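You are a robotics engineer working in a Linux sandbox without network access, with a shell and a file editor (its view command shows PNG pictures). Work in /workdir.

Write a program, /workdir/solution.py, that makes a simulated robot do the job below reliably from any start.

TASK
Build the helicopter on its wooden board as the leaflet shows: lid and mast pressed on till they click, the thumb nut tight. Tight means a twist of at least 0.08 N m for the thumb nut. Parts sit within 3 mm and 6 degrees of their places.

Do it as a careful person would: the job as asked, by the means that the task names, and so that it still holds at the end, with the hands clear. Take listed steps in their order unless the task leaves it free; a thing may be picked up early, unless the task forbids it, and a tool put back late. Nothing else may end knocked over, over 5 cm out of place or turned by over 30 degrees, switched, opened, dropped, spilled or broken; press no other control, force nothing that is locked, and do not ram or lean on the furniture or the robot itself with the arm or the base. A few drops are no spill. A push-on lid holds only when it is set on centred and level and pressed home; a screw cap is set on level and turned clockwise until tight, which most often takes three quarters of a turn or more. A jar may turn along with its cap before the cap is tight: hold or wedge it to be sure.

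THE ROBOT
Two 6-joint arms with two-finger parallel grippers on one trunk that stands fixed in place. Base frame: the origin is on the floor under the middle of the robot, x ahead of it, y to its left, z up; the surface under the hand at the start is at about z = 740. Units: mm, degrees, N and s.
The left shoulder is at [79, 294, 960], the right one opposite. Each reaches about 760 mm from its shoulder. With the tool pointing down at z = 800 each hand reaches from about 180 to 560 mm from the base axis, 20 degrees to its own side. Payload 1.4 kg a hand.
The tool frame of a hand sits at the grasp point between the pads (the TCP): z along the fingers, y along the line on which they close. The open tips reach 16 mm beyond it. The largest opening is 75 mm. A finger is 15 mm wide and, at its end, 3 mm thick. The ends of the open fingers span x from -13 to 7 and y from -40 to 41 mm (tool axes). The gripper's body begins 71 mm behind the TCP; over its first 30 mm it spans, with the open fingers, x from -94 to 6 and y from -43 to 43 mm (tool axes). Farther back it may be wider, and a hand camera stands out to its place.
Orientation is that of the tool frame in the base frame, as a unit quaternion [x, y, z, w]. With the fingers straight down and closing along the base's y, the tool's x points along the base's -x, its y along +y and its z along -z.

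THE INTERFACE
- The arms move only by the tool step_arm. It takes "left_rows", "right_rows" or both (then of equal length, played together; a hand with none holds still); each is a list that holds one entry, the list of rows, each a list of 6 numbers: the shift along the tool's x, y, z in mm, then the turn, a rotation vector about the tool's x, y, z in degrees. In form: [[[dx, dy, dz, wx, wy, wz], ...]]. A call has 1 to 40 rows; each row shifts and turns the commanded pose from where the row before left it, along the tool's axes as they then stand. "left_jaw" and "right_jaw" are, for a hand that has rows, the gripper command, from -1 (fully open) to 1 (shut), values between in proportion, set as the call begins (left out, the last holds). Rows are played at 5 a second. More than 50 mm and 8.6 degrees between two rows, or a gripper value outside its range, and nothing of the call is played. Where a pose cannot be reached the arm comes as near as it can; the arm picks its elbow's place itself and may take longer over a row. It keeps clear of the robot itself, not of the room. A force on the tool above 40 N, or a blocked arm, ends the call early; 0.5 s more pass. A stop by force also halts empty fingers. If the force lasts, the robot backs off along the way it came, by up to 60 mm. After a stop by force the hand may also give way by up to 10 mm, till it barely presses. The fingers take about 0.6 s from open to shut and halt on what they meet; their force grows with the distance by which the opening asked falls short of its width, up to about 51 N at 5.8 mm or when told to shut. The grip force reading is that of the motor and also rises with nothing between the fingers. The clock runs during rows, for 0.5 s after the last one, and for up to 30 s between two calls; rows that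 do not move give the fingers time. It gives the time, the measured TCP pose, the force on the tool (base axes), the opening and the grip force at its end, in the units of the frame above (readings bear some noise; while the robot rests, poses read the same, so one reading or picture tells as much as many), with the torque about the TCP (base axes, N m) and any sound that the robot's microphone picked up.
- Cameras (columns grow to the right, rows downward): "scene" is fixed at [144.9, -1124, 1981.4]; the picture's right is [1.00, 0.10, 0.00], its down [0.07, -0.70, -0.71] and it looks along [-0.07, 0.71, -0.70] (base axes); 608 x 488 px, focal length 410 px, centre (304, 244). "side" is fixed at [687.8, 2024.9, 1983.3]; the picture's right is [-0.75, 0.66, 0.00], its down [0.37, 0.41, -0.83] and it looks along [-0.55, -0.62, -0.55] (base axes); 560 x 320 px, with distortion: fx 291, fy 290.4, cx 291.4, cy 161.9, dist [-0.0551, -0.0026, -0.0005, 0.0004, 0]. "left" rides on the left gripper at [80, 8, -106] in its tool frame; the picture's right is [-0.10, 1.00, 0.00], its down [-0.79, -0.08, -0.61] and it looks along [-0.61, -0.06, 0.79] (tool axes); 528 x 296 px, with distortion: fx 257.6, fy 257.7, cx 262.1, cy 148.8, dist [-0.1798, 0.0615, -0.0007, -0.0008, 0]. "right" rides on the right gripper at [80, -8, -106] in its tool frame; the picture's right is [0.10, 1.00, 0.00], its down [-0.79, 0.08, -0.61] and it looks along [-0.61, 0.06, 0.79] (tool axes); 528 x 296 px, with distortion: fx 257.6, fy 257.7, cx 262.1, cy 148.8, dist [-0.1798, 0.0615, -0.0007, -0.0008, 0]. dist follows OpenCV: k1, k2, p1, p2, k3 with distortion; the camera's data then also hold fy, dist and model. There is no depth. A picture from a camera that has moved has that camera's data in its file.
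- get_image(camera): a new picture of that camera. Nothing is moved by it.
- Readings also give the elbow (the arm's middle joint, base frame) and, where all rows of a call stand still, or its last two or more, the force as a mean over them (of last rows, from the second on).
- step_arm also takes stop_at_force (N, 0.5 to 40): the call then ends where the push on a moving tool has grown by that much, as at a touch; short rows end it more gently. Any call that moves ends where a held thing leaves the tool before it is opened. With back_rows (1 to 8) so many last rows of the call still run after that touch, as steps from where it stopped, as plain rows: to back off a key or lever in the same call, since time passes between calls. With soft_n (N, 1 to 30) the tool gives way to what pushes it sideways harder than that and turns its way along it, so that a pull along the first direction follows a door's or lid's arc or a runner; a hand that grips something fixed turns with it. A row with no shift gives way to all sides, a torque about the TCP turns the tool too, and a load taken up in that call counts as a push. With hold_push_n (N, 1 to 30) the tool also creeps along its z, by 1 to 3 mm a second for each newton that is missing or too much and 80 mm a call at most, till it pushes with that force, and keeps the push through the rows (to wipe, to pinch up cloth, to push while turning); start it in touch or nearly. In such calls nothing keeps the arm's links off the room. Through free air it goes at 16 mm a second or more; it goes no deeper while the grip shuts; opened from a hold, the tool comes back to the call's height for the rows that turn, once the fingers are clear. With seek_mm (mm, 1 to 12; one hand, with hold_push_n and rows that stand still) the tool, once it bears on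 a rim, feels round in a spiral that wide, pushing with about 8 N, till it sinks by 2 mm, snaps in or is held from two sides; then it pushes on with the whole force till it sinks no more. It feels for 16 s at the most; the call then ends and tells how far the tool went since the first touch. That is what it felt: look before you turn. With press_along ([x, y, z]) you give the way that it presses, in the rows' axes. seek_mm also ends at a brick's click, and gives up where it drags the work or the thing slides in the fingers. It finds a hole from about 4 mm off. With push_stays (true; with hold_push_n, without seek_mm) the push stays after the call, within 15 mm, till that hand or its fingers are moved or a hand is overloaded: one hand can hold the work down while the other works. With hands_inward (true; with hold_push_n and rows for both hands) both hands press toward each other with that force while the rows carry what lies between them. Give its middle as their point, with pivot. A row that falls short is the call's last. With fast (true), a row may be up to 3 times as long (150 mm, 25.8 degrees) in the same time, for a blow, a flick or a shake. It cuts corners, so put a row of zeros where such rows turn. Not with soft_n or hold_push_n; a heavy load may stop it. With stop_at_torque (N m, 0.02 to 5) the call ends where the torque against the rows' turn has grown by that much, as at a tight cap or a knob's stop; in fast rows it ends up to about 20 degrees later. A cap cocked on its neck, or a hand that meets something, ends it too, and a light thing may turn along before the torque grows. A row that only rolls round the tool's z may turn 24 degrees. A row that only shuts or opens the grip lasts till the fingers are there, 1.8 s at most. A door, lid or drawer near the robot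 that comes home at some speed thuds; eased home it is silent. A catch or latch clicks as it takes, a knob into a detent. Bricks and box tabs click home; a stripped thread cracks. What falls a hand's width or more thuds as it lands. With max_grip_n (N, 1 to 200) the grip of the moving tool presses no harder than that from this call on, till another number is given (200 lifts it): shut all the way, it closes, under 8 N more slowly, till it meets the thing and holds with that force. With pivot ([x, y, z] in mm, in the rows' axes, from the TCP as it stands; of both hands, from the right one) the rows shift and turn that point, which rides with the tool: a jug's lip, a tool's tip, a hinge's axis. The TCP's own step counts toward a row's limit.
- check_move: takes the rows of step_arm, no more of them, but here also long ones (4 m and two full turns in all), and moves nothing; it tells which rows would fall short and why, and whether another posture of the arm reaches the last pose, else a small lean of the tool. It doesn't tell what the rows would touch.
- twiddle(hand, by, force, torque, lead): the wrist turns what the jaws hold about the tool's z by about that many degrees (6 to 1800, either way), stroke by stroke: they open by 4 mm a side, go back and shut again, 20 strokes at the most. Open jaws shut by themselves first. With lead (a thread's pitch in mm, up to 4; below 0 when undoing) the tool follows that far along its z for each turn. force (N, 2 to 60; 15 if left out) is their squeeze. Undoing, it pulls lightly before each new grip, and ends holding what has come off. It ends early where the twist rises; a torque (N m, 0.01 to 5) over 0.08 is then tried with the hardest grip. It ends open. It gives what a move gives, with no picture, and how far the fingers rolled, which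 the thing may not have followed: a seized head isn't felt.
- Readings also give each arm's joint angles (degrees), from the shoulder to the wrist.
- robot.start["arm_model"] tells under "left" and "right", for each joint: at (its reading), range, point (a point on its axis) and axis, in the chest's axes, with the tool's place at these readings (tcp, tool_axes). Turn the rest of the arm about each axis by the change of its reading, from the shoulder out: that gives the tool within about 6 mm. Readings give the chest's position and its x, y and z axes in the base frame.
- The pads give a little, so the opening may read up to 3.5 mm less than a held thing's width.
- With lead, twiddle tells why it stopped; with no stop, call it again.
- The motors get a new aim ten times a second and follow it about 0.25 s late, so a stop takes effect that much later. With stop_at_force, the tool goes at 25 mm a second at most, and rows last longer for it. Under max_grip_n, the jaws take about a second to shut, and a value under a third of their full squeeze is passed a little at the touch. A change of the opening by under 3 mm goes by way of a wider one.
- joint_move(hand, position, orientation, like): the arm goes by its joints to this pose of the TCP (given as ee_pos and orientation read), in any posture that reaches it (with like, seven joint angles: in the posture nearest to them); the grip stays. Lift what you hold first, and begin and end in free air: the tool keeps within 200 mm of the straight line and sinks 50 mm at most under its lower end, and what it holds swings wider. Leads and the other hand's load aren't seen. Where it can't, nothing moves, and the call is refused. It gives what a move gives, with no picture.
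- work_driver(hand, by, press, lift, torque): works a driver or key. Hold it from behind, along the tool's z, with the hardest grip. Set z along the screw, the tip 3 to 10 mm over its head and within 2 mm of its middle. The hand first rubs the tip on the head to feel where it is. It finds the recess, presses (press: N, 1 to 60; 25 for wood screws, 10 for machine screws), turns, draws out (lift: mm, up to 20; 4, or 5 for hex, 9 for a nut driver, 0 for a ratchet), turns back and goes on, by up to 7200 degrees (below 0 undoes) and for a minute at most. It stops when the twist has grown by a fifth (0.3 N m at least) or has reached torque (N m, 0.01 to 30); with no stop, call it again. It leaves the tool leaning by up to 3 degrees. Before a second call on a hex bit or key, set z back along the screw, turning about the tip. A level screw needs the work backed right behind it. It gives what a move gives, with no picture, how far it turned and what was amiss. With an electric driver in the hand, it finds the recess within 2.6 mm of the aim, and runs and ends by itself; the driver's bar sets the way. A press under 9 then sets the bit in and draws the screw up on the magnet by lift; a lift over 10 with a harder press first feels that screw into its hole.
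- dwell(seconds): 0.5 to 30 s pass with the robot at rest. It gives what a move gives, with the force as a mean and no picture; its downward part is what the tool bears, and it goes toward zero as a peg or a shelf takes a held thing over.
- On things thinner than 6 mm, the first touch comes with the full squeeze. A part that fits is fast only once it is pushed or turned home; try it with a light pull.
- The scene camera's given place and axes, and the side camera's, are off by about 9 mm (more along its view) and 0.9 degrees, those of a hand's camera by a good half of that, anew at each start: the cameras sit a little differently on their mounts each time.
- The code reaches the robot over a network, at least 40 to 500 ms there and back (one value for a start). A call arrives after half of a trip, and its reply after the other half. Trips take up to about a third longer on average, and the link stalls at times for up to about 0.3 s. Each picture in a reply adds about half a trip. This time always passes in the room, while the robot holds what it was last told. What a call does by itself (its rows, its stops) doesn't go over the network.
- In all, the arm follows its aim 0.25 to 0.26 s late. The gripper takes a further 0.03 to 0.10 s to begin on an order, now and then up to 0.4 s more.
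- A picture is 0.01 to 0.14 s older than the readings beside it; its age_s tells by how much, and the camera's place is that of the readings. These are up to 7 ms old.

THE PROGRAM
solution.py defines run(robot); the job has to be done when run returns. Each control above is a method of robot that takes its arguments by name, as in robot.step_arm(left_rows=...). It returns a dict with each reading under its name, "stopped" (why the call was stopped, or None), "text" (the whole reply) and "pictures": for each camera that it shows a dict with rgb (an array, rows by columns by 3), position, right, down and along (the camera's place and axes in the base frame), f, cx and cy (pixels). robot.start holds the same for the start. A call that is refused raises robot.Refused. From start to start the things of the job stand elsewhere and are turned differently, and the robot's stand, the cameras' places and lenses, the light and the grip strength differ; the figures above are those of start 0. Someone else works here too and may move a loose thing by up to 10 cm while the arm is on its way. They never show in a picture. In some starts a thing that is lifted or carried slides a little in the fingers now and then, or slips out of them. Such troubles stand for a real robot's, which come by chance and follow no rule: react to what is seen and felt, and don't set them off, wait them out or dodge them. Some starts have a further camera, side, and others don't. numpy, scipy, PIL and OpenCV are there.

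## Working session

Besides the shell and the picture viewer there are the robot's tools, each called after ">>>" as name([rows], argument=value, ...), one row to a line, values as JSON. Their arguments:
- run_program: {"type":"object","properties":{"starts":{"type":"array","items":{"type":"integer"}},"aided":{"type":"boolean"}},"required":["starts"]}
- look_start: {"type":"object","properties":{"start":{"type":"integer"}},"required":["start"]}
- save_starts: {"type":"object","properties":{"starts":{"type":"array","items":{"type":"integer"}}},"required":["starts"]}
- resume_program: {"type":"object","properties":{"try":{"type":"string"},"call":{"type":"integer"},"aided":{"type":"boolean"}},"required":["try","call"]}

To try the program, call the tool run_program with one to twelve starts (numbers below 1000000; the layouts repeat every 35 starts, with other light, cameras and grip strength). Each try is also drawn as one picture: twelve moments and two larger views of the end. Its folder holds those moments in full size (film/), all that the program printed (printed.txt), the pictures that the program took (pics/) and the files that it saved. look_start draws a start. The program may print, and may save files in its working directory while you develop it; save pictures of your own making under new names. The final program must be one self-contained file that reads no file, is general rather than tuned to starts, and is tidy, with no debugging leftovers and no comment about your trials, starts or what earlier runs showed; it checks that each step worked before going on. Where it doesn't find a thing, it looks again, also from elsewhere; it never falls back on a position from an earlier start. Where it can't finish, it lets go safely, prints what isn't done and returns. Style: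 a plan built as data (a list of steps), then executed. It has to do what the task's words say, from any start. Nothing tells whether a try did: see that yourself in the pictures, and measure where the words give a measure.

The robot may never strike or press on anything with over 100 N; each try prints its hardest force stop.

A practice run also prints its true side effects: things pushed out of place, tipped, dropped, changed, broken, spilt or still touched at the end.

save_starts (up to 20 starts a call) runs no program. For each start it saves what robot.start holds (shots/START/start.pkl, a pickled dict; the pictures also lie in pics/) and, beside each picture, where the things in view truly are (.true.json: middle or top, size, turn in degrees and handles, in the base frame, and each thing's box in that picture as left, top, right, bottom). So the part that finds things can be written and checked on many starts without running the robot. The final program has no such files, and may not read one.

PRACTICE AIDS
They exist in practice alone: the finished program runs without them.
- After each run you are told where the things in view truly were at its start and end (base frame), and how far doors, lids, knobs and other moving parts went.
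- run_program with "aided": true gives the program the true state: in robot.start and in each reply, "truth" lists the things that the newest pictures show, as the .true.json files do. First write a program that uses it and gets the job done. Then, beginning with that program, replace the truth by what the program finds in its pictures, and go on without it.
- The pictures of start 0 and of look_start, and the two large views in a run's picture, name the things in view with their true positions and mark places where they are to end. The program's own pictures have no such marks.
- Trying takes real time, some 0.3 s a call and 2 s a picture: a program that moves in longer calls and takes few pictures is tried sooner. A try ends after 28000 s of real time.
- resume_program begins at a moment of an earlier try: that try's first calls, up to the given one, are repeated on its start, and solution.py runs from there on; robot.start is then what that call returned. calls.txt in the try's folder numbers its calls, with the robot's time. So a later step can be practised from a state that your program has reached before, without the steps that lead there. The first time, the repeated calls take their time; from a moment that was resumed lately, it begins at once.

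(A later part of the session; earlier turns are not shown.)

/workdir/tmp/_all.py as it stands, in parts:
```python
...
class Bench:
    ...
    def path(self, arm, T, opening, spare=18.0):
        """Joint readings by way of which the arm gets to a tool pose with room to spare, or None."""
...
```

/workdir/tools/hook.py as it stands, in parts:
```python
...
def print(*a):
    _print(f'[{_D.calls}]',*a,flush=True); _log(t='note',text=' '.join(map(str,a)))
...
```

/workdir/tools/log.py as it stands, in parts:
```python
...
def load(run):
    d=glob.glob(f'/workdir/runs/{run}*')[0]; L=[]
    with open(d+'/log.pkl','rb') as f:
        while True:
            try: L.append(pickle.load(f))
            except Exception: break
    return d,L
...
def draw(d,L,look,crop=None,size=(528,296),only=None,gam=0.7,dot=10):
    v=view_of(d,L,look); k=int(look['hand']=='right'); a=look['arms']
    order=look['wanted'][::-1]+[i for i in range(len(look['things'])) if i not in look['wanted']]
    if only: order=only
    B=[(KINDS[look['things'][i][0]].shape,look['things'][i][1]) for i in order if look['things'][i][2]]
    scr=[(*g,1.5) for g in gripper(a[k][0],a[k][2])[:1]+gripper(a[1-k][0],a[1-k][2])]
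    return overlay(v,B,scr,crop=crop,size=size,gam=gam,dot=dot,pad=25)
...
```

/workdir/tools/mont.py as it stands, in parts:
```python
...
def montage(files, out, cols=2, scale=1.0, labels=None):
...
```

```bash
cd /workdir; export OMP_NUM_THREADS=1 OPENBLAS_NUM_THREADS=1; sed -i "s#d=glob.glob(f'/workdir/runs/{run}\*')\[0\]#d=f'/workdir/runs/{run}'#" tools/log.py; python tools/log.py 013_start2 63 113 nf | grep -v True | cut -c1-150;  python tools/log.py 013_start8 845 853 nf | cut -c1-150; python - <<'E'
import sys; sys.path.insert(0,'tools')
from log import *
for run,name in (('013_start2','flight cell'),('013_start8','blue rotor')):
    d,L=load(run); last=None
    for e in L:
        if e['t']=='image' and e.get('truth'):
            c=[(t['centre'],t['yaw']) for t in e['truth'] if t['name']==name]
            if c and c!=last and e['call']>55 and (run[-1]=='2' or e['call']>800) and e['call']<853: print(run,e['call'],c)
            last=c or last
E
```

```text
63   l leg16 False m0.28 n177 s1 step -0.2 -0.4 0.0 -0.0 -0.0 -0.0 sig 0.5 0.8 0.5 0.2 0.2 0.3
63 ## 0 fuselage ok t=104 pics=27 cpu=10
63 ## plan cell right cost 1.3 drop 12 tilt 6 pad [ 0.  0. 41.] relay None cpu 0
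73   r cell11 False m0.25 n99 s5 step -0.1 2.3 0.0 3.4 0.1 0.2 sig 0.7 1.5 0.9 1.5 0.9 0.9
73 ## plan cell right cost 5.1 drop 0 tilt 6 pad [-1. 13. 35.] relay [ 245. -408.  740.] cpu 1
80 ## plan cell right cost 1.1 drop 12 tilt 0 pad [ 0.  0. 41.] relay None cpu 0
82   r cell11 False m0.20 n115 s1 step 0.2 -0.0 0.1 0.0 0.0 -0.2 sig 0.3 0.2 0.4 0.1 0.1 0.9
83 ## Trouble: the cell is not where it was.
83 ## plan cell left cost 1.6 drop 16 tilt 24 pad [ 0.  0. 41.] relay None cpu 0
92 ## plan cell left cost -2.4 drop 16 tilt 24 pad [ 0. -0. 41.] relay None cpu 0
113 ## 1 cell ok t=189 pics=44 cpu=17
113 ## Trouble: no grasp of the cell is within reach.
113 ## Trouble: no grasp of the cell is within reach.
113 ## Trouble: no grasp of the cell is within reach.
113 ## Trouble: no grasp of the cell is within reach.
113 ## Trouble: no grasp of the cell is within reach.
113 ## 2 cell FAILED t=189 pics=44 cpu=21
113 ## Not done: cell, lid, leg, leg, leg, leg, mast, red rotor, spacer, blue rotor, spacer, panel, nut
845   r spacer12 False m0.28 n45 s3 step 0.7 -0.7 -0.6 -0.3 -0.0 -0.1 sig 0.6 0.7 0.7 1.1 1.1 1.4
845 ## 10 spacer ok t=1008 pics=266 cpu=90
845 ## plan blue rotor right cost 1.9 drop 0 tilt 24 pad [ 0.  0. 10.] relay None cpu 0
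847   r blue rotor6 False m0.30 n319 s4 step 0.8 -0.0 0.5 0.0 0.2 -0.0 sig 0.8 0.9 0.6 0.2 0.2 0.2
848 ## Trouble: the blue rotor is not where it was.
848 ## plan blue rotor right cost 1.8 drop 0 tilt 24 pad [ 0.  0. 10.] relay None cpu 0
850   r blue rotor6 True m0.45 n321 s1 step -0.0 -2.0 0.3 -0.0 0.0 1.1 sig 2.1 2.1 0.5 0.2 0.2 2.0
852   r blue rotor6 True m0.39 n294 s4 step 1.1 0.1 0.3 0.0 0.1 0.2 sig 1.1 0.8 0.5 0.2 0.2 0.3
013_start2 73 [([295.0, 216.0, 765.0], 35.0), ([201.0, 142.0, 785.0], 96.0)]
013_start2 75 [([295.0, 216.0, 765.0], 35.0), ([229.0, -402.0, 790.0], 77.0)]
013_start2 80 [([295.0, 216.0, 765.0], 35.0), ([209.0, -400.0, 765.0], 77.0)]
013_start2 92 [([295.0, 216.0, 787.0], 35.0), ([209.0, -400.0, 765.0], 77.0)]
013_start2 94 [([366.0, -110.0, 873.0], 90.0), ([209.0, -400.0, 765.0], 77.0)]
013_start2 99 [([364.0, -107.0, 860.0], 90.0), ([209.0, -400.0, 765.0], 77.0)]
013_start2 102 [([365.0, -109.0, 857.0], 90.0), ([209.0, -400.0, 765.0], 77.0)]
013_start2 112 [([365.0, -109.0, 811.0], 90.0), ([209.0, -400.0, 765.0], 77.0)]
```

```bash
cd /workdir; export OMP_NUM_THREADS=1 OPENBLAS_NUM_THREADS=1; python tools/log.py 013_start2 63 83 cf | grep -v 'leg' | cut -c1-150; python - <<'E'
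import sys; sys.path.insert(0,'tools')
from log import *
ims=[];lab=[]
for run,calls in (('013_start2',(67,73,75,80)),('013_start8',(847,852))):
    d,L=load(run)
    for c in calls:
        e=[x for x in L if x['t']=='look' and x['call']==c][-1]
        ims.append(draw(d,L,e,None,(792,444),only=e['wanted'],dot=10)); lab.append(f'{run} {c}')
montage(ims,'tmp/m.png',2,1,lab)
E
```

```text
63   l fuselage2 True m0.52 n249 s2 step -0.1 0.3 -0.9 0.2 0.0 0.0 sig 0.8 0.6 0.8 0.8 0.8 0.4
64 l 27 p 270.7 434.4 1005.1 lag 1.1 -1.4 0.3 0.6d F 0 -1 -1 w 75.0  
65 r 19 p 197.9 164.5 837.3 lag 1.4 1.5 -0.1 0.6d F -2 -5 -0 w 33.2  
66   r cell11 True m0.46 n106 s4 step -0.6 0.3 0.2 -0.0 -0.1 0.4 sig 0.3 0.4 0.6 0.2 0.1 0.5
67 r 5 p 195.1 160.2 809.8 lag 1.0 -0.8 -0.0 0.5d F 1 1 1 w 33.2  
68   r cell11 True m0.35 n115 s2 step -0.3 0.2 -0.2 -0.1 -0.0 0.1 sig 0.3 0.4 0.6 0.1 0.1 0.4
69 r 3 p 194.1 162.6 797.9 lag 0.4 0.2 -0.1 0.4d F -1 -4 1 w 33.2  
70 r 2 p 194.2 162.2 792.0 lag 1.2 -0.3 -0.1 0.4d F -1 -2 1 w 33.2  
71 r 4 p 193.8 161.4 789.2 lag 0.8 -1.1 -2.9 0.3d F 3 4 0 w 18.4  
72 r 7 p 193.8 161.0 810.3 lag 0.9 -0.1 -4.0 0.3d F 0 0 -2 w 18.4  
73   r cell11 False m0.25 n99 s5 step -0.1 2.3 0.0 3.4 0.1 0.2 sig 0.7 1.5 0.9 1.5 0.9 0.9
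73   r cell11 True m0.62 n42 s26 step 0.5 -22.9 8.5 -17.4 -0.7 -2.4 sig 1.5 6.3 3.1 8.1 2.2 2.2
74 r 37 p 231.8 -411.3 803.7 lag 0.6 2.0 0.6 0.5d F 1 0 0 w 18.4  
75   r cell11 True m0.42 n41 s1 step -0.4 0.2 0.1 0.0 0.7 0.8 sig 1.2 0.5 0.8 0.6 1.6 0.9
76 r 4 p 230.9 -413.2 783.5 lag 0.4 1.9 0.7 0.2d F -2 0 0 w 18.4  
77 r 4 p 225.5 -412.1 780.7 lag -5.1 3.4 5.8 1.7d F 0 1 6 w 18.4  
78 r 4 p 229.4 -413.8 775.1 lag -1.2 1.7 0.2 0.5d F 1 -0 -1 w 33.4  
79 r 9 p 245.3 -418.5 814.6 lag -1.6 0.1 -1.5 0.2d F -1 -0 -2 w 33.4  
80   r cell11 True m0.32 n86 s3 step -3.4 -1.7 0.1 0.1 -0.0 1.6 sig 2.5 2.6 0.4 0.2 0.1 4.0
81 r 8 p 235.6 -417.9 832.5 lag -1.4 0.3 -0.5 0.5d F 1 -0 -0 w 33.4  
82   r cell11 False m0.20 n115 s1 step 0.2 -0.0 0.1 0.0 0.0 -0.2 sig 0.3 0.2 0.4 0.1 0.1 0.9
83 r 2 p 235.7 -418.0 832.5 lag -0.6 0.5 -0.4 0.3d F 1 0 -1 w 33.4  Traceback (most recent call last):
  File "<stdin>", line 7, in <module>
IndexError: list index out of range
```

View /workdir/tmp/m.png

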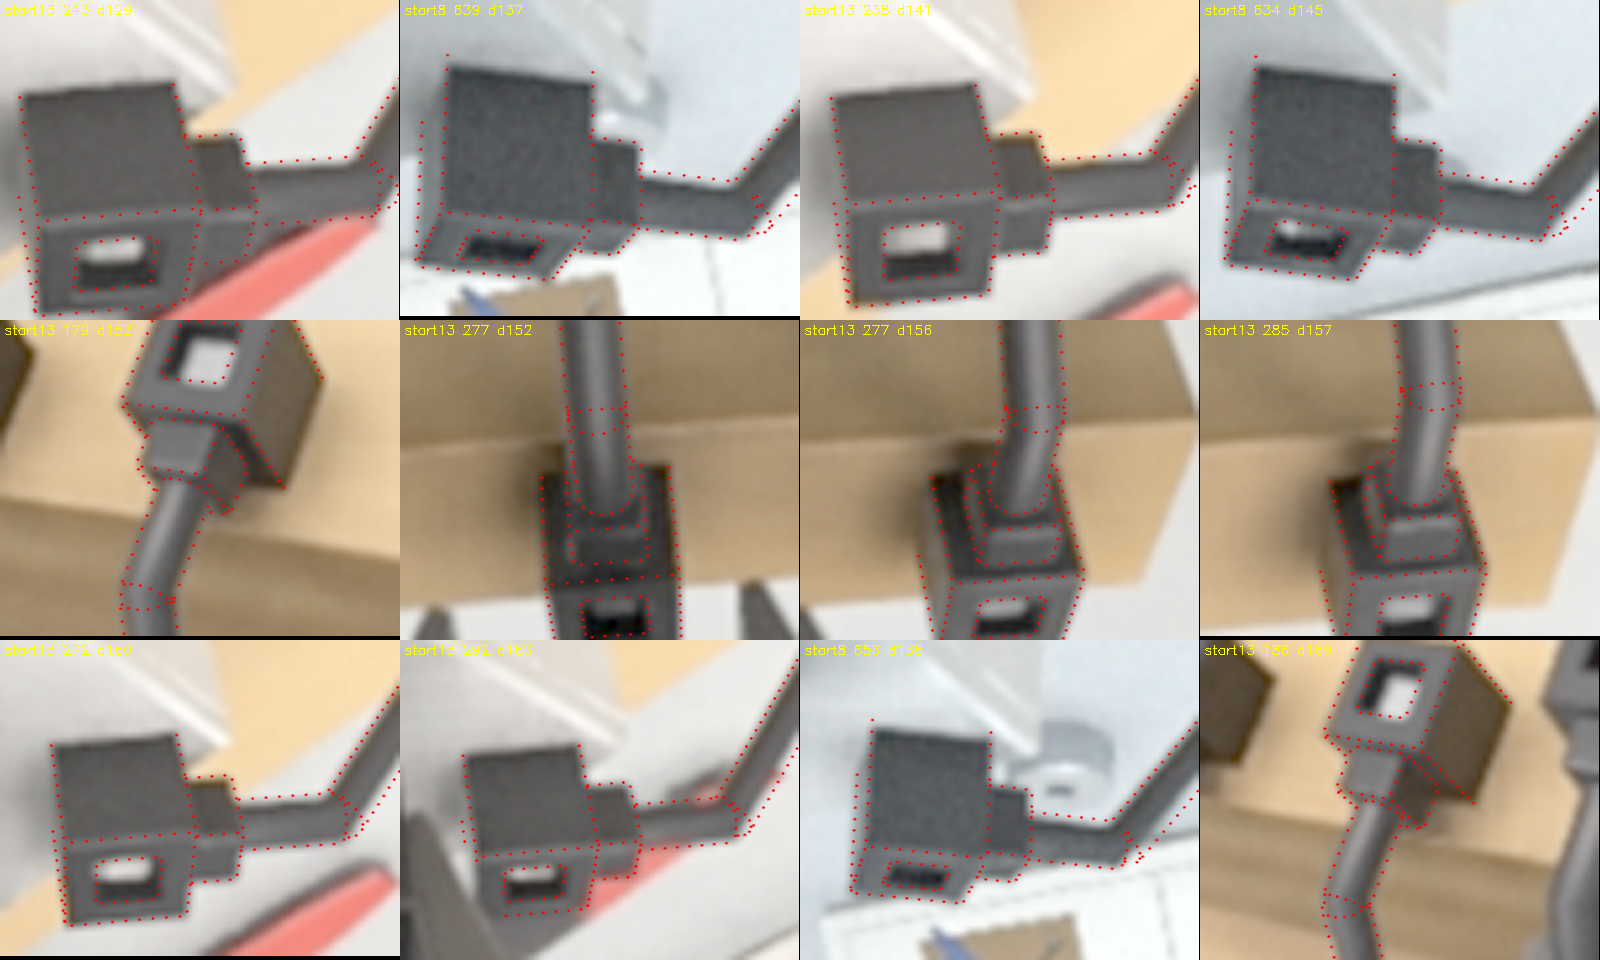

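```bash
cd /workdir; wc -l src/*.py tools/*.py; cat src/a_geom.py src/b_shape.py src/c_vision.py
```

```text
   102 src/a_geom.py
   143 src/b_shape.py
   181 src/c_vision.py
   156 src/d_parts.py
    87 src/e_kin.py
   159 src/f_world.py
   146 src/g_arm.py
   173 src/h_bench.py
   178 src/i_route.py
    34 src/j_find.py
   244 src/k_skills.py
    49 src/l_main.py
    50 tools/base.py
    11 tools/build.py
    27 tools/dev.py
    66 tools/fake.py
    93 tools/hook.py
    17 tools/lay.py
    39 tools/log.py
    28 tools/mklay.py
    17 tools/mont.py
    45 tools/shapefit.py
     9 tools/trace.py
  2054 total
import collections
import copy
import functools
import itertools

import cv2
import numpy as np
from scipy.sparse.csgraph import dijkstra
from scipy.spatial import ConvexHull
from scipy.spatial.transform import Rotation

# ---------------------------------------------------------------- geometry

DOWN = np.diag([-1.0, 1.0, -1.0])
X, Y, UP = np.eye(3)
TABLE = 740.0


def turn(vec):
    """Rotation matrix of a rotation vector in degrees."""
    return cv2.Rodrigues(np.radians(np.asarray(vec, float)))[0]


def turn_of(R):
    """Rotation vector in degrees of a rotation matrix."""
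    return np.degrees(Rotation.from_matrix(R[:3, :3]).as_rotvec())


def pose(p=(0, 0, 0), R=None):
    T = np.eye(4)
    T[:3, 3] = p
    if R is not None:
        T[:3, :3] = R
    return T


def flat(x, y, z, yaw=0.0):
    return pose((x, y, z), turn((0, 0, yaw)))


def inv(T):
    return pose(-T[:3, :3].T @ T[:3, 3], T[:3, :3].T)


def apply(T, P):
    return np.asarray(P, float) @ T[:3, :3].T + T[:3, 3]


def step_of(d):
    """Pose of a shift and a turn, six numbers in mm and degrees."""
    return pose(d[:3], turn(d[3:]))


def gap(A, B):
    """The six numbers that lead from pose A to pose B, in A's axes."""
    D = inv(A) @ B
    return np.r_[D[:3, 3], turn_of(D)]


def carry(T):
    """Turns a small step of a frame into that of the frame which rides on it at T."""
    back = T[:3, :3].T
    return np.block([[back, back @ np.radians(np.cross(np.eye(3), T[:3, 3])).T], [np.zeros((3, 3)), back]])


def shifted(T, d):
    return pose(T[:3, 3] + d, T[:3, :3])


def raised(T, height):
    return shifted(T, height * UP)


def backed(T, distance):
    return shifted(T, -distance * T[:3, 2])


def blend(A, B, s):
    return pose(A[:3, 3] + s * (B[:3, 3] - A[:3, 3]), A[:3, :3] @ turn(s * gap(A, B)[3:]))


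def yaw_of(T):
    return np.degrees(np.arctan2(T[1, 0] - T[0, 1], T[0, 0] + T[1, 1]))


def tilt_of(T):
    return np.degrees(np.arccos(np.clip(T[2, 2], -1, 1)))


def wrap(angle, period=360.0):
    return (angle + period / 2) % period - period / 2


def unit(v):
    v = np.asarray(v, float)
    return v / np.maximum(np.linalg.norm(v, axis=-1, keepdims=True), 1e-12)


def norm(v):
    return float(np.linalg.norm(v))


# ---------------------------------------------------------------- shapes


def rect(w, d, z, x=0.0, y=0.0):
    return np.array([(x + a * w / 2, y + b * d / 2, z) for a, b in ((1, 1), (-1, 1), (-1, -1), (1, -1))])


def ring(r, z, x=0.0, y=0.0, n=24):
    a = np.arange(n) * 2 * np.pi / n
    r = r * (1 + 3.3 / n ** 2)
    return np.c_[x + r * np.cos(a), y + r * np.sin(a), np.full(n, float(z))]


def box(w, d, z0, z1, x=0.0, y=0.0):
    return np.vstack([rect(w, d, z0, x, y), rect(w, d, z1, x, y)])


def drum(r, z0, z1, x=0.0, y=0.0, n=24):
    return np.vstack([ring(r, z0, x, y, n), ring(r, z1, x, y, n)])


def rod(r, a, b, n=16):
    a, b = np.array(a, float), np.array(b, float)
    z = unit(b - a)
    x = unit(np.cross((0.0, 1.0, 0.0), z))
    return apply(pose(a, np.c_[x, np.cross(z, x), z]), drum(r, 0, norm(b - a), n=n))


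def ball(r, middle):
    return middle + 1.06 * r * unit([d for d in itertools.product((-1, 0, 1), repeat=3) if any(d)])


def sliced(line, spacing):
    """Evenly spread points along the line between two points."""
    a, b = line
    count = max(1, round(norm(b - a) / spacing))
    return a + np.outer((np.arange(count) + 0.5) / count, b - a)


class Solid:
    """A convex piece: its planes, and its edges with the two faces that meet there."""

    def __init__(self, points):
        points = np.array(points, float)
        hull = ConvexHull(points)
        self.points = points[hull.vertices]
        self.planes = hull.equations[np.unique(hull.equations.round(4) + 0.0, axis=0, return_index=True)[1]]
        self.low, self.high = points.min(0), points.max(0)
        self.middle = (self.low + self.high) / 2
        self.radius = np.linalg.norm(self.points - self.middle, axis=1).max()
        normals, self.edges = hull.equations[:, :3], []
        for i, (corners, others) in enumerate(zip(hull.simplices, hull.neighbors)):
            for k, j in enumerate(others):
                if j > i and normals[i] @ normals[j] < 0.9999:
                    self.edges.append((points[np.delete(corners, k)], normals[i], normals[j]))

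    def distance(self, P, reach):
        """About how far the nearest of the points lies from this piece; below zero inside."""
        outside = np.maximum(self.low - P, P - self.high).max(1)
        near = outside < reach
        if not near.any():
            return reach
        return np.maximum((P[near] @ self.planes[:, :3].T + self.planes[:, 3]).max(1), outside[near]).min()

    def hides(self, eye, P, grow):
        """Which of the points lie behind this piece, as seen from the eye."""
        D = P - eye
        near = passes(eye, D, self.middle, self.radius + 2 * max(grow, 0))
        if near.any():
            rate = D[near] @ self.planes[:, :3].T
            rate[np.abs(rate) < 1e-9] = 1e-9
            t = (grow - self.planes[:, 3] - self.planes[:, :3] @ eye) / rate
            near[near] = np.where(rate < 0, t, 0).max(1, initial=0) < np.where(rate > 0, t, 1).min(1, initial=1)
        return near


def passes(eye, D, middle, radius):
    """Which of the lines of sight pass through a ball."""
    along = np.clip(D @ (middle - eye) / (D * D).sum(1), 0, 1)
    return np.linalg.norm(eye + along[:, None] * D - middle, axis=1) < radius


class Shape:
    """Convex pieces whose edges show in pictures, plain ones whose edges don't, further outlines, and drawn lines."""

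    def __init__(self, solids, plain=(), outlines=(), drawn=(), spacing=1.5, skin=3.0):
        self.solids = [Solid(s) for s in solids]
        edges = [(*e, 0) for s in self.solids for e in s.edges]
        self.solids += [Solid(s) for s in plain]
        for thin, lines in enumerate((outlines, drawn)):
            for line, facing in lines:
                pieces = zip(line, np.roll(line, -1, 0)) if len(line) > 2 else [line]
                edges += [(piece, facing, facing, thin) for piece in pieces]
        rows = [np.zeros((0, 14))]
        for (a, b), m, n, thin in edges:
            P = sliced((a, b), spacing)
            rows.append(np.c_[P, np.tile(np.r_[unit(b - a), m, n, norm(b - a) / len(P), thin], (len(P), 1))])
        rows = np.vstack(rows)
        self.P, self.tangent, self.face_a, self.face_b = (rows[:, k:k + 3] for k in (0, 3, 6, 9))
        self.length, self.thin = rows[:, 12], rows[:, 13] > 0
        bend = (self.face_a * self.face_b).sum(1)
        self.sharp = (bend < 0.85) | (bend > 0.9999)
        self.corners = np.vstack([s.points for s in self.solids])
        P = np.vstack([self.corners] + [sliced(e[0], skin) for s in self.solids for e in s.edges])
        self.skin = P[np.unique(P // skin, axis=0, return_index=True)[1]]
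        self.low, self.high = P.min(0), P.max(0)
        self.middle = (self.low + self.high) / 2
        self.radius = np.linalg.norm(P - self.middle, axis=1).max()

    def distance(self, P, reach):
        P = P[np.maximum(self.low - P, P - self.high).max(1) < reach]
        return min(reach, *(s.distance(P, reach) for s in self.solids)) if len(P) else reach

    def hides(self, eye, P, grow):
        out = np.zeros(len(P), bool)
        if passes(eye, P - eye, self.middle, self.radius + 5).any():
            for solid in self.solids:
                out |= solid.hides(eye, P, grow)
        return out


def balls(bodies):
    """The middles and radii of balls round bodies."""
    middles = np.einsum("nij,nj->ni", np.array([T for _, T in bodies])[:, :3], [(*shape.middle, 1) for shape, _ in bodies])
    return middles, np.array([shape.radius for shape, _ in bodies])


def clearance(bodies, others, reach=20.0):
    """The least distance, up to the reach, between two lists of (shape, pose)."""
    if not (bodies and others):
        return reach
    (m, r), (n, s) = balls(bodies), balls(others)
    for i, j in np.argwhere(np.linalg.norm(m[:, None] - n, axis=2) < r[:, None] + s + reach):
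        (a, A), (b, B) = bodies[i], others[j]
        D = inv(B) @ A
        P = apply(D, a.skin)
        if max((P.min(0) - b.high).max(), (b.low - P.max(0)).max()) < reach:
            reach = max(min(b.distance(P, reach), a.distance(apply(inv(D), b.skin), reach)), -1)
            if reach < 0:
                break
    return reach


# ---------------------------------------------------------------- vision


class View:
    """A picture with its camera's lens and pose."""

    def __init__(self, picture, T):
        self.T = T
        self.rgb = np.asarray(picture["rgb"], np.float32)
        self.size = np.array(self.rgb.shape[1::-1])
        self.f = np.array([picture["f"], picture.get("fy", picture["f"])])
        self.centre = np.array([picture["cx"], picture["cy"]]) - 0.5
        self.dist = np.array(picture.get("dist", np.zeros(5)), float)
        smooth = cv2.GaussianBlur(np.sqrt(self.rgb + 12) * 22, (0, 0), 0.6)
        self.slope = [cv2.Sobel(smooth, cv2.CV_32F, *d, scale=1 / 8) for d in ((1, 0), (0, 1))]
        self.grain = max(0.5, float(np.percentile(np.linalg.norm(self.slope[0], axis=2), 30)))
        self.maps = {}

    def pixels(self, C):
        """Pixels of points in the camera's frame."""
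        x, y = np.moveaxis(C[..., :2] / np.maximum(C[..., 2:], 1e-3), -1, 0)
        k1, k2, p1, p2, k3 = self.dist
        r = x * x + y * y
        s = np.minimum(r, 2.2)
        k = 1 + s * (k1 + s * (k2 + s * k3))
        u = x * k + 2 * p1 * x * y + p2 * (s + 2 * x * x)
        v = y * k + 2 * p2 * x * y + p1 * (s + 2 * y * y)
        return np.where((r < 4)[..., None], np.stack([u, v], -1) * self.f + self.centre, -1e4)

    def project(self, P):
        return self.pixels(apply(inv(self.T), P))

    def inside(self, uv, margin=2.0):
        return ((uv > margin) & (uv < self.size - 1 - margin)).all(-1)

    def rays(self, uv):
        K = np.array([[self.f[0], 0, self.centre[0]], [0, self.f[1], self.centre[1]], [0, 0, 1]])
        stop = (cv2.TERM_CRITERIA_COUNT, 20, 0)
        xy = cv2.undistortPointsIter(np.reshape(uv, (-1, 1, 2)).astype(float), K, self.dist, None, None, stop)[:, 0]
        return unit(np.c_[xy, np.ones(len(xy))]) @ self.T[:3, :3].T

    def on_plane(self, uv, z):
        D = self.rays(uv)
        return self.T[:3, 3] + D * ((z - self.T[2, 3]) / np.minimum(D[:, 2], -1e-3))[:, None]

    def hidden(self, P, screens):
        """Which of the points lie behind any of the screens, each a shape, its pose and a margin round it."""
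        out = np.zeros(len(P), bool)
        for shape, T, grow in screens:
            back = inv(T)
            out |= shape.hides(apply(back, self.T[:3, 3]), apply(back, P), grow)
        return out

    def edge_map(self, reach):
        """For eight directions, how clearly an edge runs within that many pixels of each pixel."""
        if reach not in self.maps:
            if reach == 0:
                layers = []
                for a in np.arange(8) * np.pi / 8:
                    across = np.linalg.norm(self.slope[0] * np.cos(a) + self.slope[1] * np.sin(a), axis=2)
                    along = np.linalg.norm(self.slope[1] * np.cos(a) - self.slope[0] * np.sin(a), axis=2)
                    kernel = cv2.warpAffine(np.pad(np.ones((5, 1), np.float32), ((1, 1), (3, 3))),
                                            cv2.getRotationMatrix2D((3, 3), -np.degrees(a), 1), (7, 7))
                    m = np.maximum(cv2.filter2D(across - along, -1, kernel / kernel.sum()) - 0.5 * self.grain, 0)
                    peak = m / np.maximum(cv2.dilate(m, np.ones((3, 3))), 1e-3)
                    layers.append(m / (m + 3 * self.grain) * peak ** 2)
            else:
                disc = cv2.getStructuringElement(cv2.MORPH_ELLIPSE, (2 * reach + 1,) * 2)
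                layers = [cv2.GaussianBlur(cv2.dilate(m, disc), (0, 0), 0.6 * reach) for m in self.edge_map(0)]
            self.maps[reach] = np.array(layers, np.float32)
        return self.maps[reach]


class Edges:
    """The points on a shape's edges that a view shows, and how they move with the shape."""

    def __init__(self, view, shape, T, screens=(), most=400, margin=2.0):
        to_camera = inv(view.T) @ T
        sight = unit(inv(to_camera)[:3, 3] - shape.P)
        a, b = (shape.face_a * sight).sum(1), (shape.face_b * sight).sum(1)
        index = np.flatnonzero((a * b < 0) | (shape.sharp & (np.maximum(a, b) > 0.05)))
        index = index[view.inside(view.pixels(apply(to_camera, shape.P[index])), margin)]
        C = apply(to_camera, shape.P[index])
        run = (view.pixels(C + 0.1 * shape.tangent[index] @ to_camera[:3, :3].T) - view.pixels(C)) / 0.1
        covered = np.cumsum(np.linalg.norm(run, axis=1) * shape.length[index])
        keep = np.diff(covered // max(1.5, covered.max(initial=0) / most), prepend=-1) > 0
        keep[keep] = ~view.hidden(apply(T, shape.P[index[keep]]), [(shape, T, -0.15), *screens])
        self.view, self.P, self.thin = view, shape.P[index[keep]], shape.thin[index[keep]]
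        self.normal = unit(run[keep])[:, ::-1] * (1, -1)
        self.put(T)

    def put(self, T):
        """Works out the pixels for a pose of the shape, and their change with a step in its own axes."""
        to_camera = inv(self.view.T) @ T
        C = apply(to_camera, self.P)
        self.uv = self.view.pixels(C)
        moved = np.stack([self.view.pixels(C + 0.01 * e) - self.uv for e in to_camera[:3, :3].T], -1) / 0.01
        self.slope = np.concatenate([moved, np.radians(np.cross(self.P[:, None], moved))], -1)

    def scores(self, uv, reach):
        """Mean edge strength at the points, for a stack of places that they may have."""
        layer = np.round(np.arctan2(self.normal[:, 1], self.normal[:, 0]) * 8 / np.pi).astype(int) % 8
        u, v = np.moveaxis(np.clip(uv + 0.5, 0, self.view.size - 1).astype(np.int32), -1, 0)
        return self.view.edge_map(reach)[layer, v, u].mean(-1)

    def measure(self, reach):
        """Finds the three clearest edges across each point; keeps where they lie and how clear they are."""
        s = np.arange(-reach - 1.5, reach + 1.6, 0.5)
        tangent = self.normal[:, ::-1] * (1, -1)
        at = (self.uv[:, None, None] + s[None, :, None, None] * self.normal[:, None, None]
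              + np.array([-1.2, 0, 1.2])[None, None, :, None] * tangent[:, None, None]).astype(np.float32)
        at = at.reshape(len(self.P), -1, 2)
        gx, gy = (cv2.remap(g, at, None, cv2.INTER_CUBIC).reshape(len(self.P), len(s), 3, 3).mean(2) for g in self.view.slope)
        nx, ny = self.normal[:, 0, None, None], self.normal[:, 1, None, None]
        across = gx * nx + gy * ny
        groove = np.maximum(across[:, 4:] - across[:, :-4], 0).sum(2) * 0.4
        m = np.where(self.thin[:, None], groove, np.linalg.norm(across[:, 2:-2], axis=2))
        along, s = np.linalg.norm(gy * nx - gx * ny, axis=2)[:, 2:-2], s[2:-2]
        left, mid, right = m[:, :-2], m[:, 1:-1], m[:, 2:]
        clear = np.maximum(mid - along[:, 1:-1] - 0.7 * self.view.grain, 0) * ((mid > left) & (mid >= right))
        offset = s[1:-1] + 0.25 * (right - left) / np.maximum(2 * mid - left - right, 1e-6)
        best = np.argsort(-clear / (1 + (s[1:-1] / reach) ** 2), axis=1)[:, :3]
        clear = np.take_along_axis(clear, best, 1)
        self.clear = clear / (clear + 3 * self.view.grain)
        self.found = (self.uv * self.normal).sum(1)[:, None] + np.clip(np.take_along_axis(offset, best, 1), -reach, reach)

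    def residuals(self, width):
        r = self.found - (self.uv * self.normal).sum(1)[:, None]
        w = self.clear / (1 + (r / width) ** 2) ** 2
        pick = np.arange(len(r)), w.argmax(1)
        return r[pick], w[pick]


def search(view, shape, T, doubt, screens=()):
    """The pose within the doubt (a covariance) at which the shape's edges fit the picture best."""
    edges = Edges(view, shape, T, screens, most=160, margin=-5)
    if len(edges.P) < 6:
        return T
    values, vectors = np.linalg.eigh(doubt)
    root = vectors * np.sqrt(np.maximum(values, 0))
    J = edges.slope @ root
    across = np.einsum("ni,nij->nj", edges.normal, J)
    pixels = across.T @ across / len(J)
    volume = np.sqrt(np.linalg.det(np.eye(6) + pixels / 1.5))
    if volume < 1.5:
        return T
    rng = np.random.default_rng(0)
    Z = np.vstack([np.zeros(6), 1.3 * rng.normal(size=(int(np.clip(40 * volume, 300, 12000)), 6))])
    for reach, keep in ((3, 60), (2, 30), (1, 12), (1, 4), (0, 1))[2 if volume < 12 else 0:]:
        uv = edges.uv.astype(np.float32) + (Z @ J.reshape(-1, 6).T).astype(np.float32).reshape(len(Z), -1, 2)
        Z = Z[np.argsort(0.004 * (Z * Z).sum(1) - edges.scores(uv, reach))[:keep]]
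        if keep > 1:
            scatter = np.linalg.cholesky(np.linalg.inv(4 * np.eye(6) + pixels / (0.55 * reach) ** 2))
            Z = np.vstack([Z, np.repeat(Z, 720 // keep, 0) + rng.normal(size=(720 // keep * keep, 6)) @ scatter.T])
    return T @ step_of(root @ Z[0])


class Fit:
    """Where a picture puts a shape, how well it matches there, and what that tells about the expected pose."""

    def __init__(self, view, shape, expected, doubt, screens=(), start=None):
        self.T = search(view, shape, expected, doubt, screens) if start is None else start
        self.info, self.pull, self.match, self.seen = np.zeros((6, 6)), np.zeros(6), 0.0, 0
        for reach in (2.5, 2.0, 1.5):
            edges = Edges(view, shape, self.T, screens)
            if len(edges.P) < 6:
                return
            edges.measure(reach)
            for width in np.linspace(0.7 * reach, 0.45 * reach, 3):
                r, w = edges.residuals(width)
                w = 3.0 * w * min(1, 14 / max(w.sum(), 1))
                J = np.einsum("ni,nij->nj", edges.normal, edges.slope)
                self.info = J.T @ (J * w[:, None])
                self.pull = J.T @ (w * r) + self.info @ gap(expected, self.T)
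                step = doubt @ np.linalg.solve(np.eye(6) + self.info @ doubt, self.pull)
                self.T = expected @ step_of(step)
                edges.put(self.T)
        self.match, self.seen = edges.residuals(1.0)[1].mean(), len(edges.P)
        self.surprise = step @ np.linalg.solve(doubt + 1e-6 * np.eye(6), step)
```

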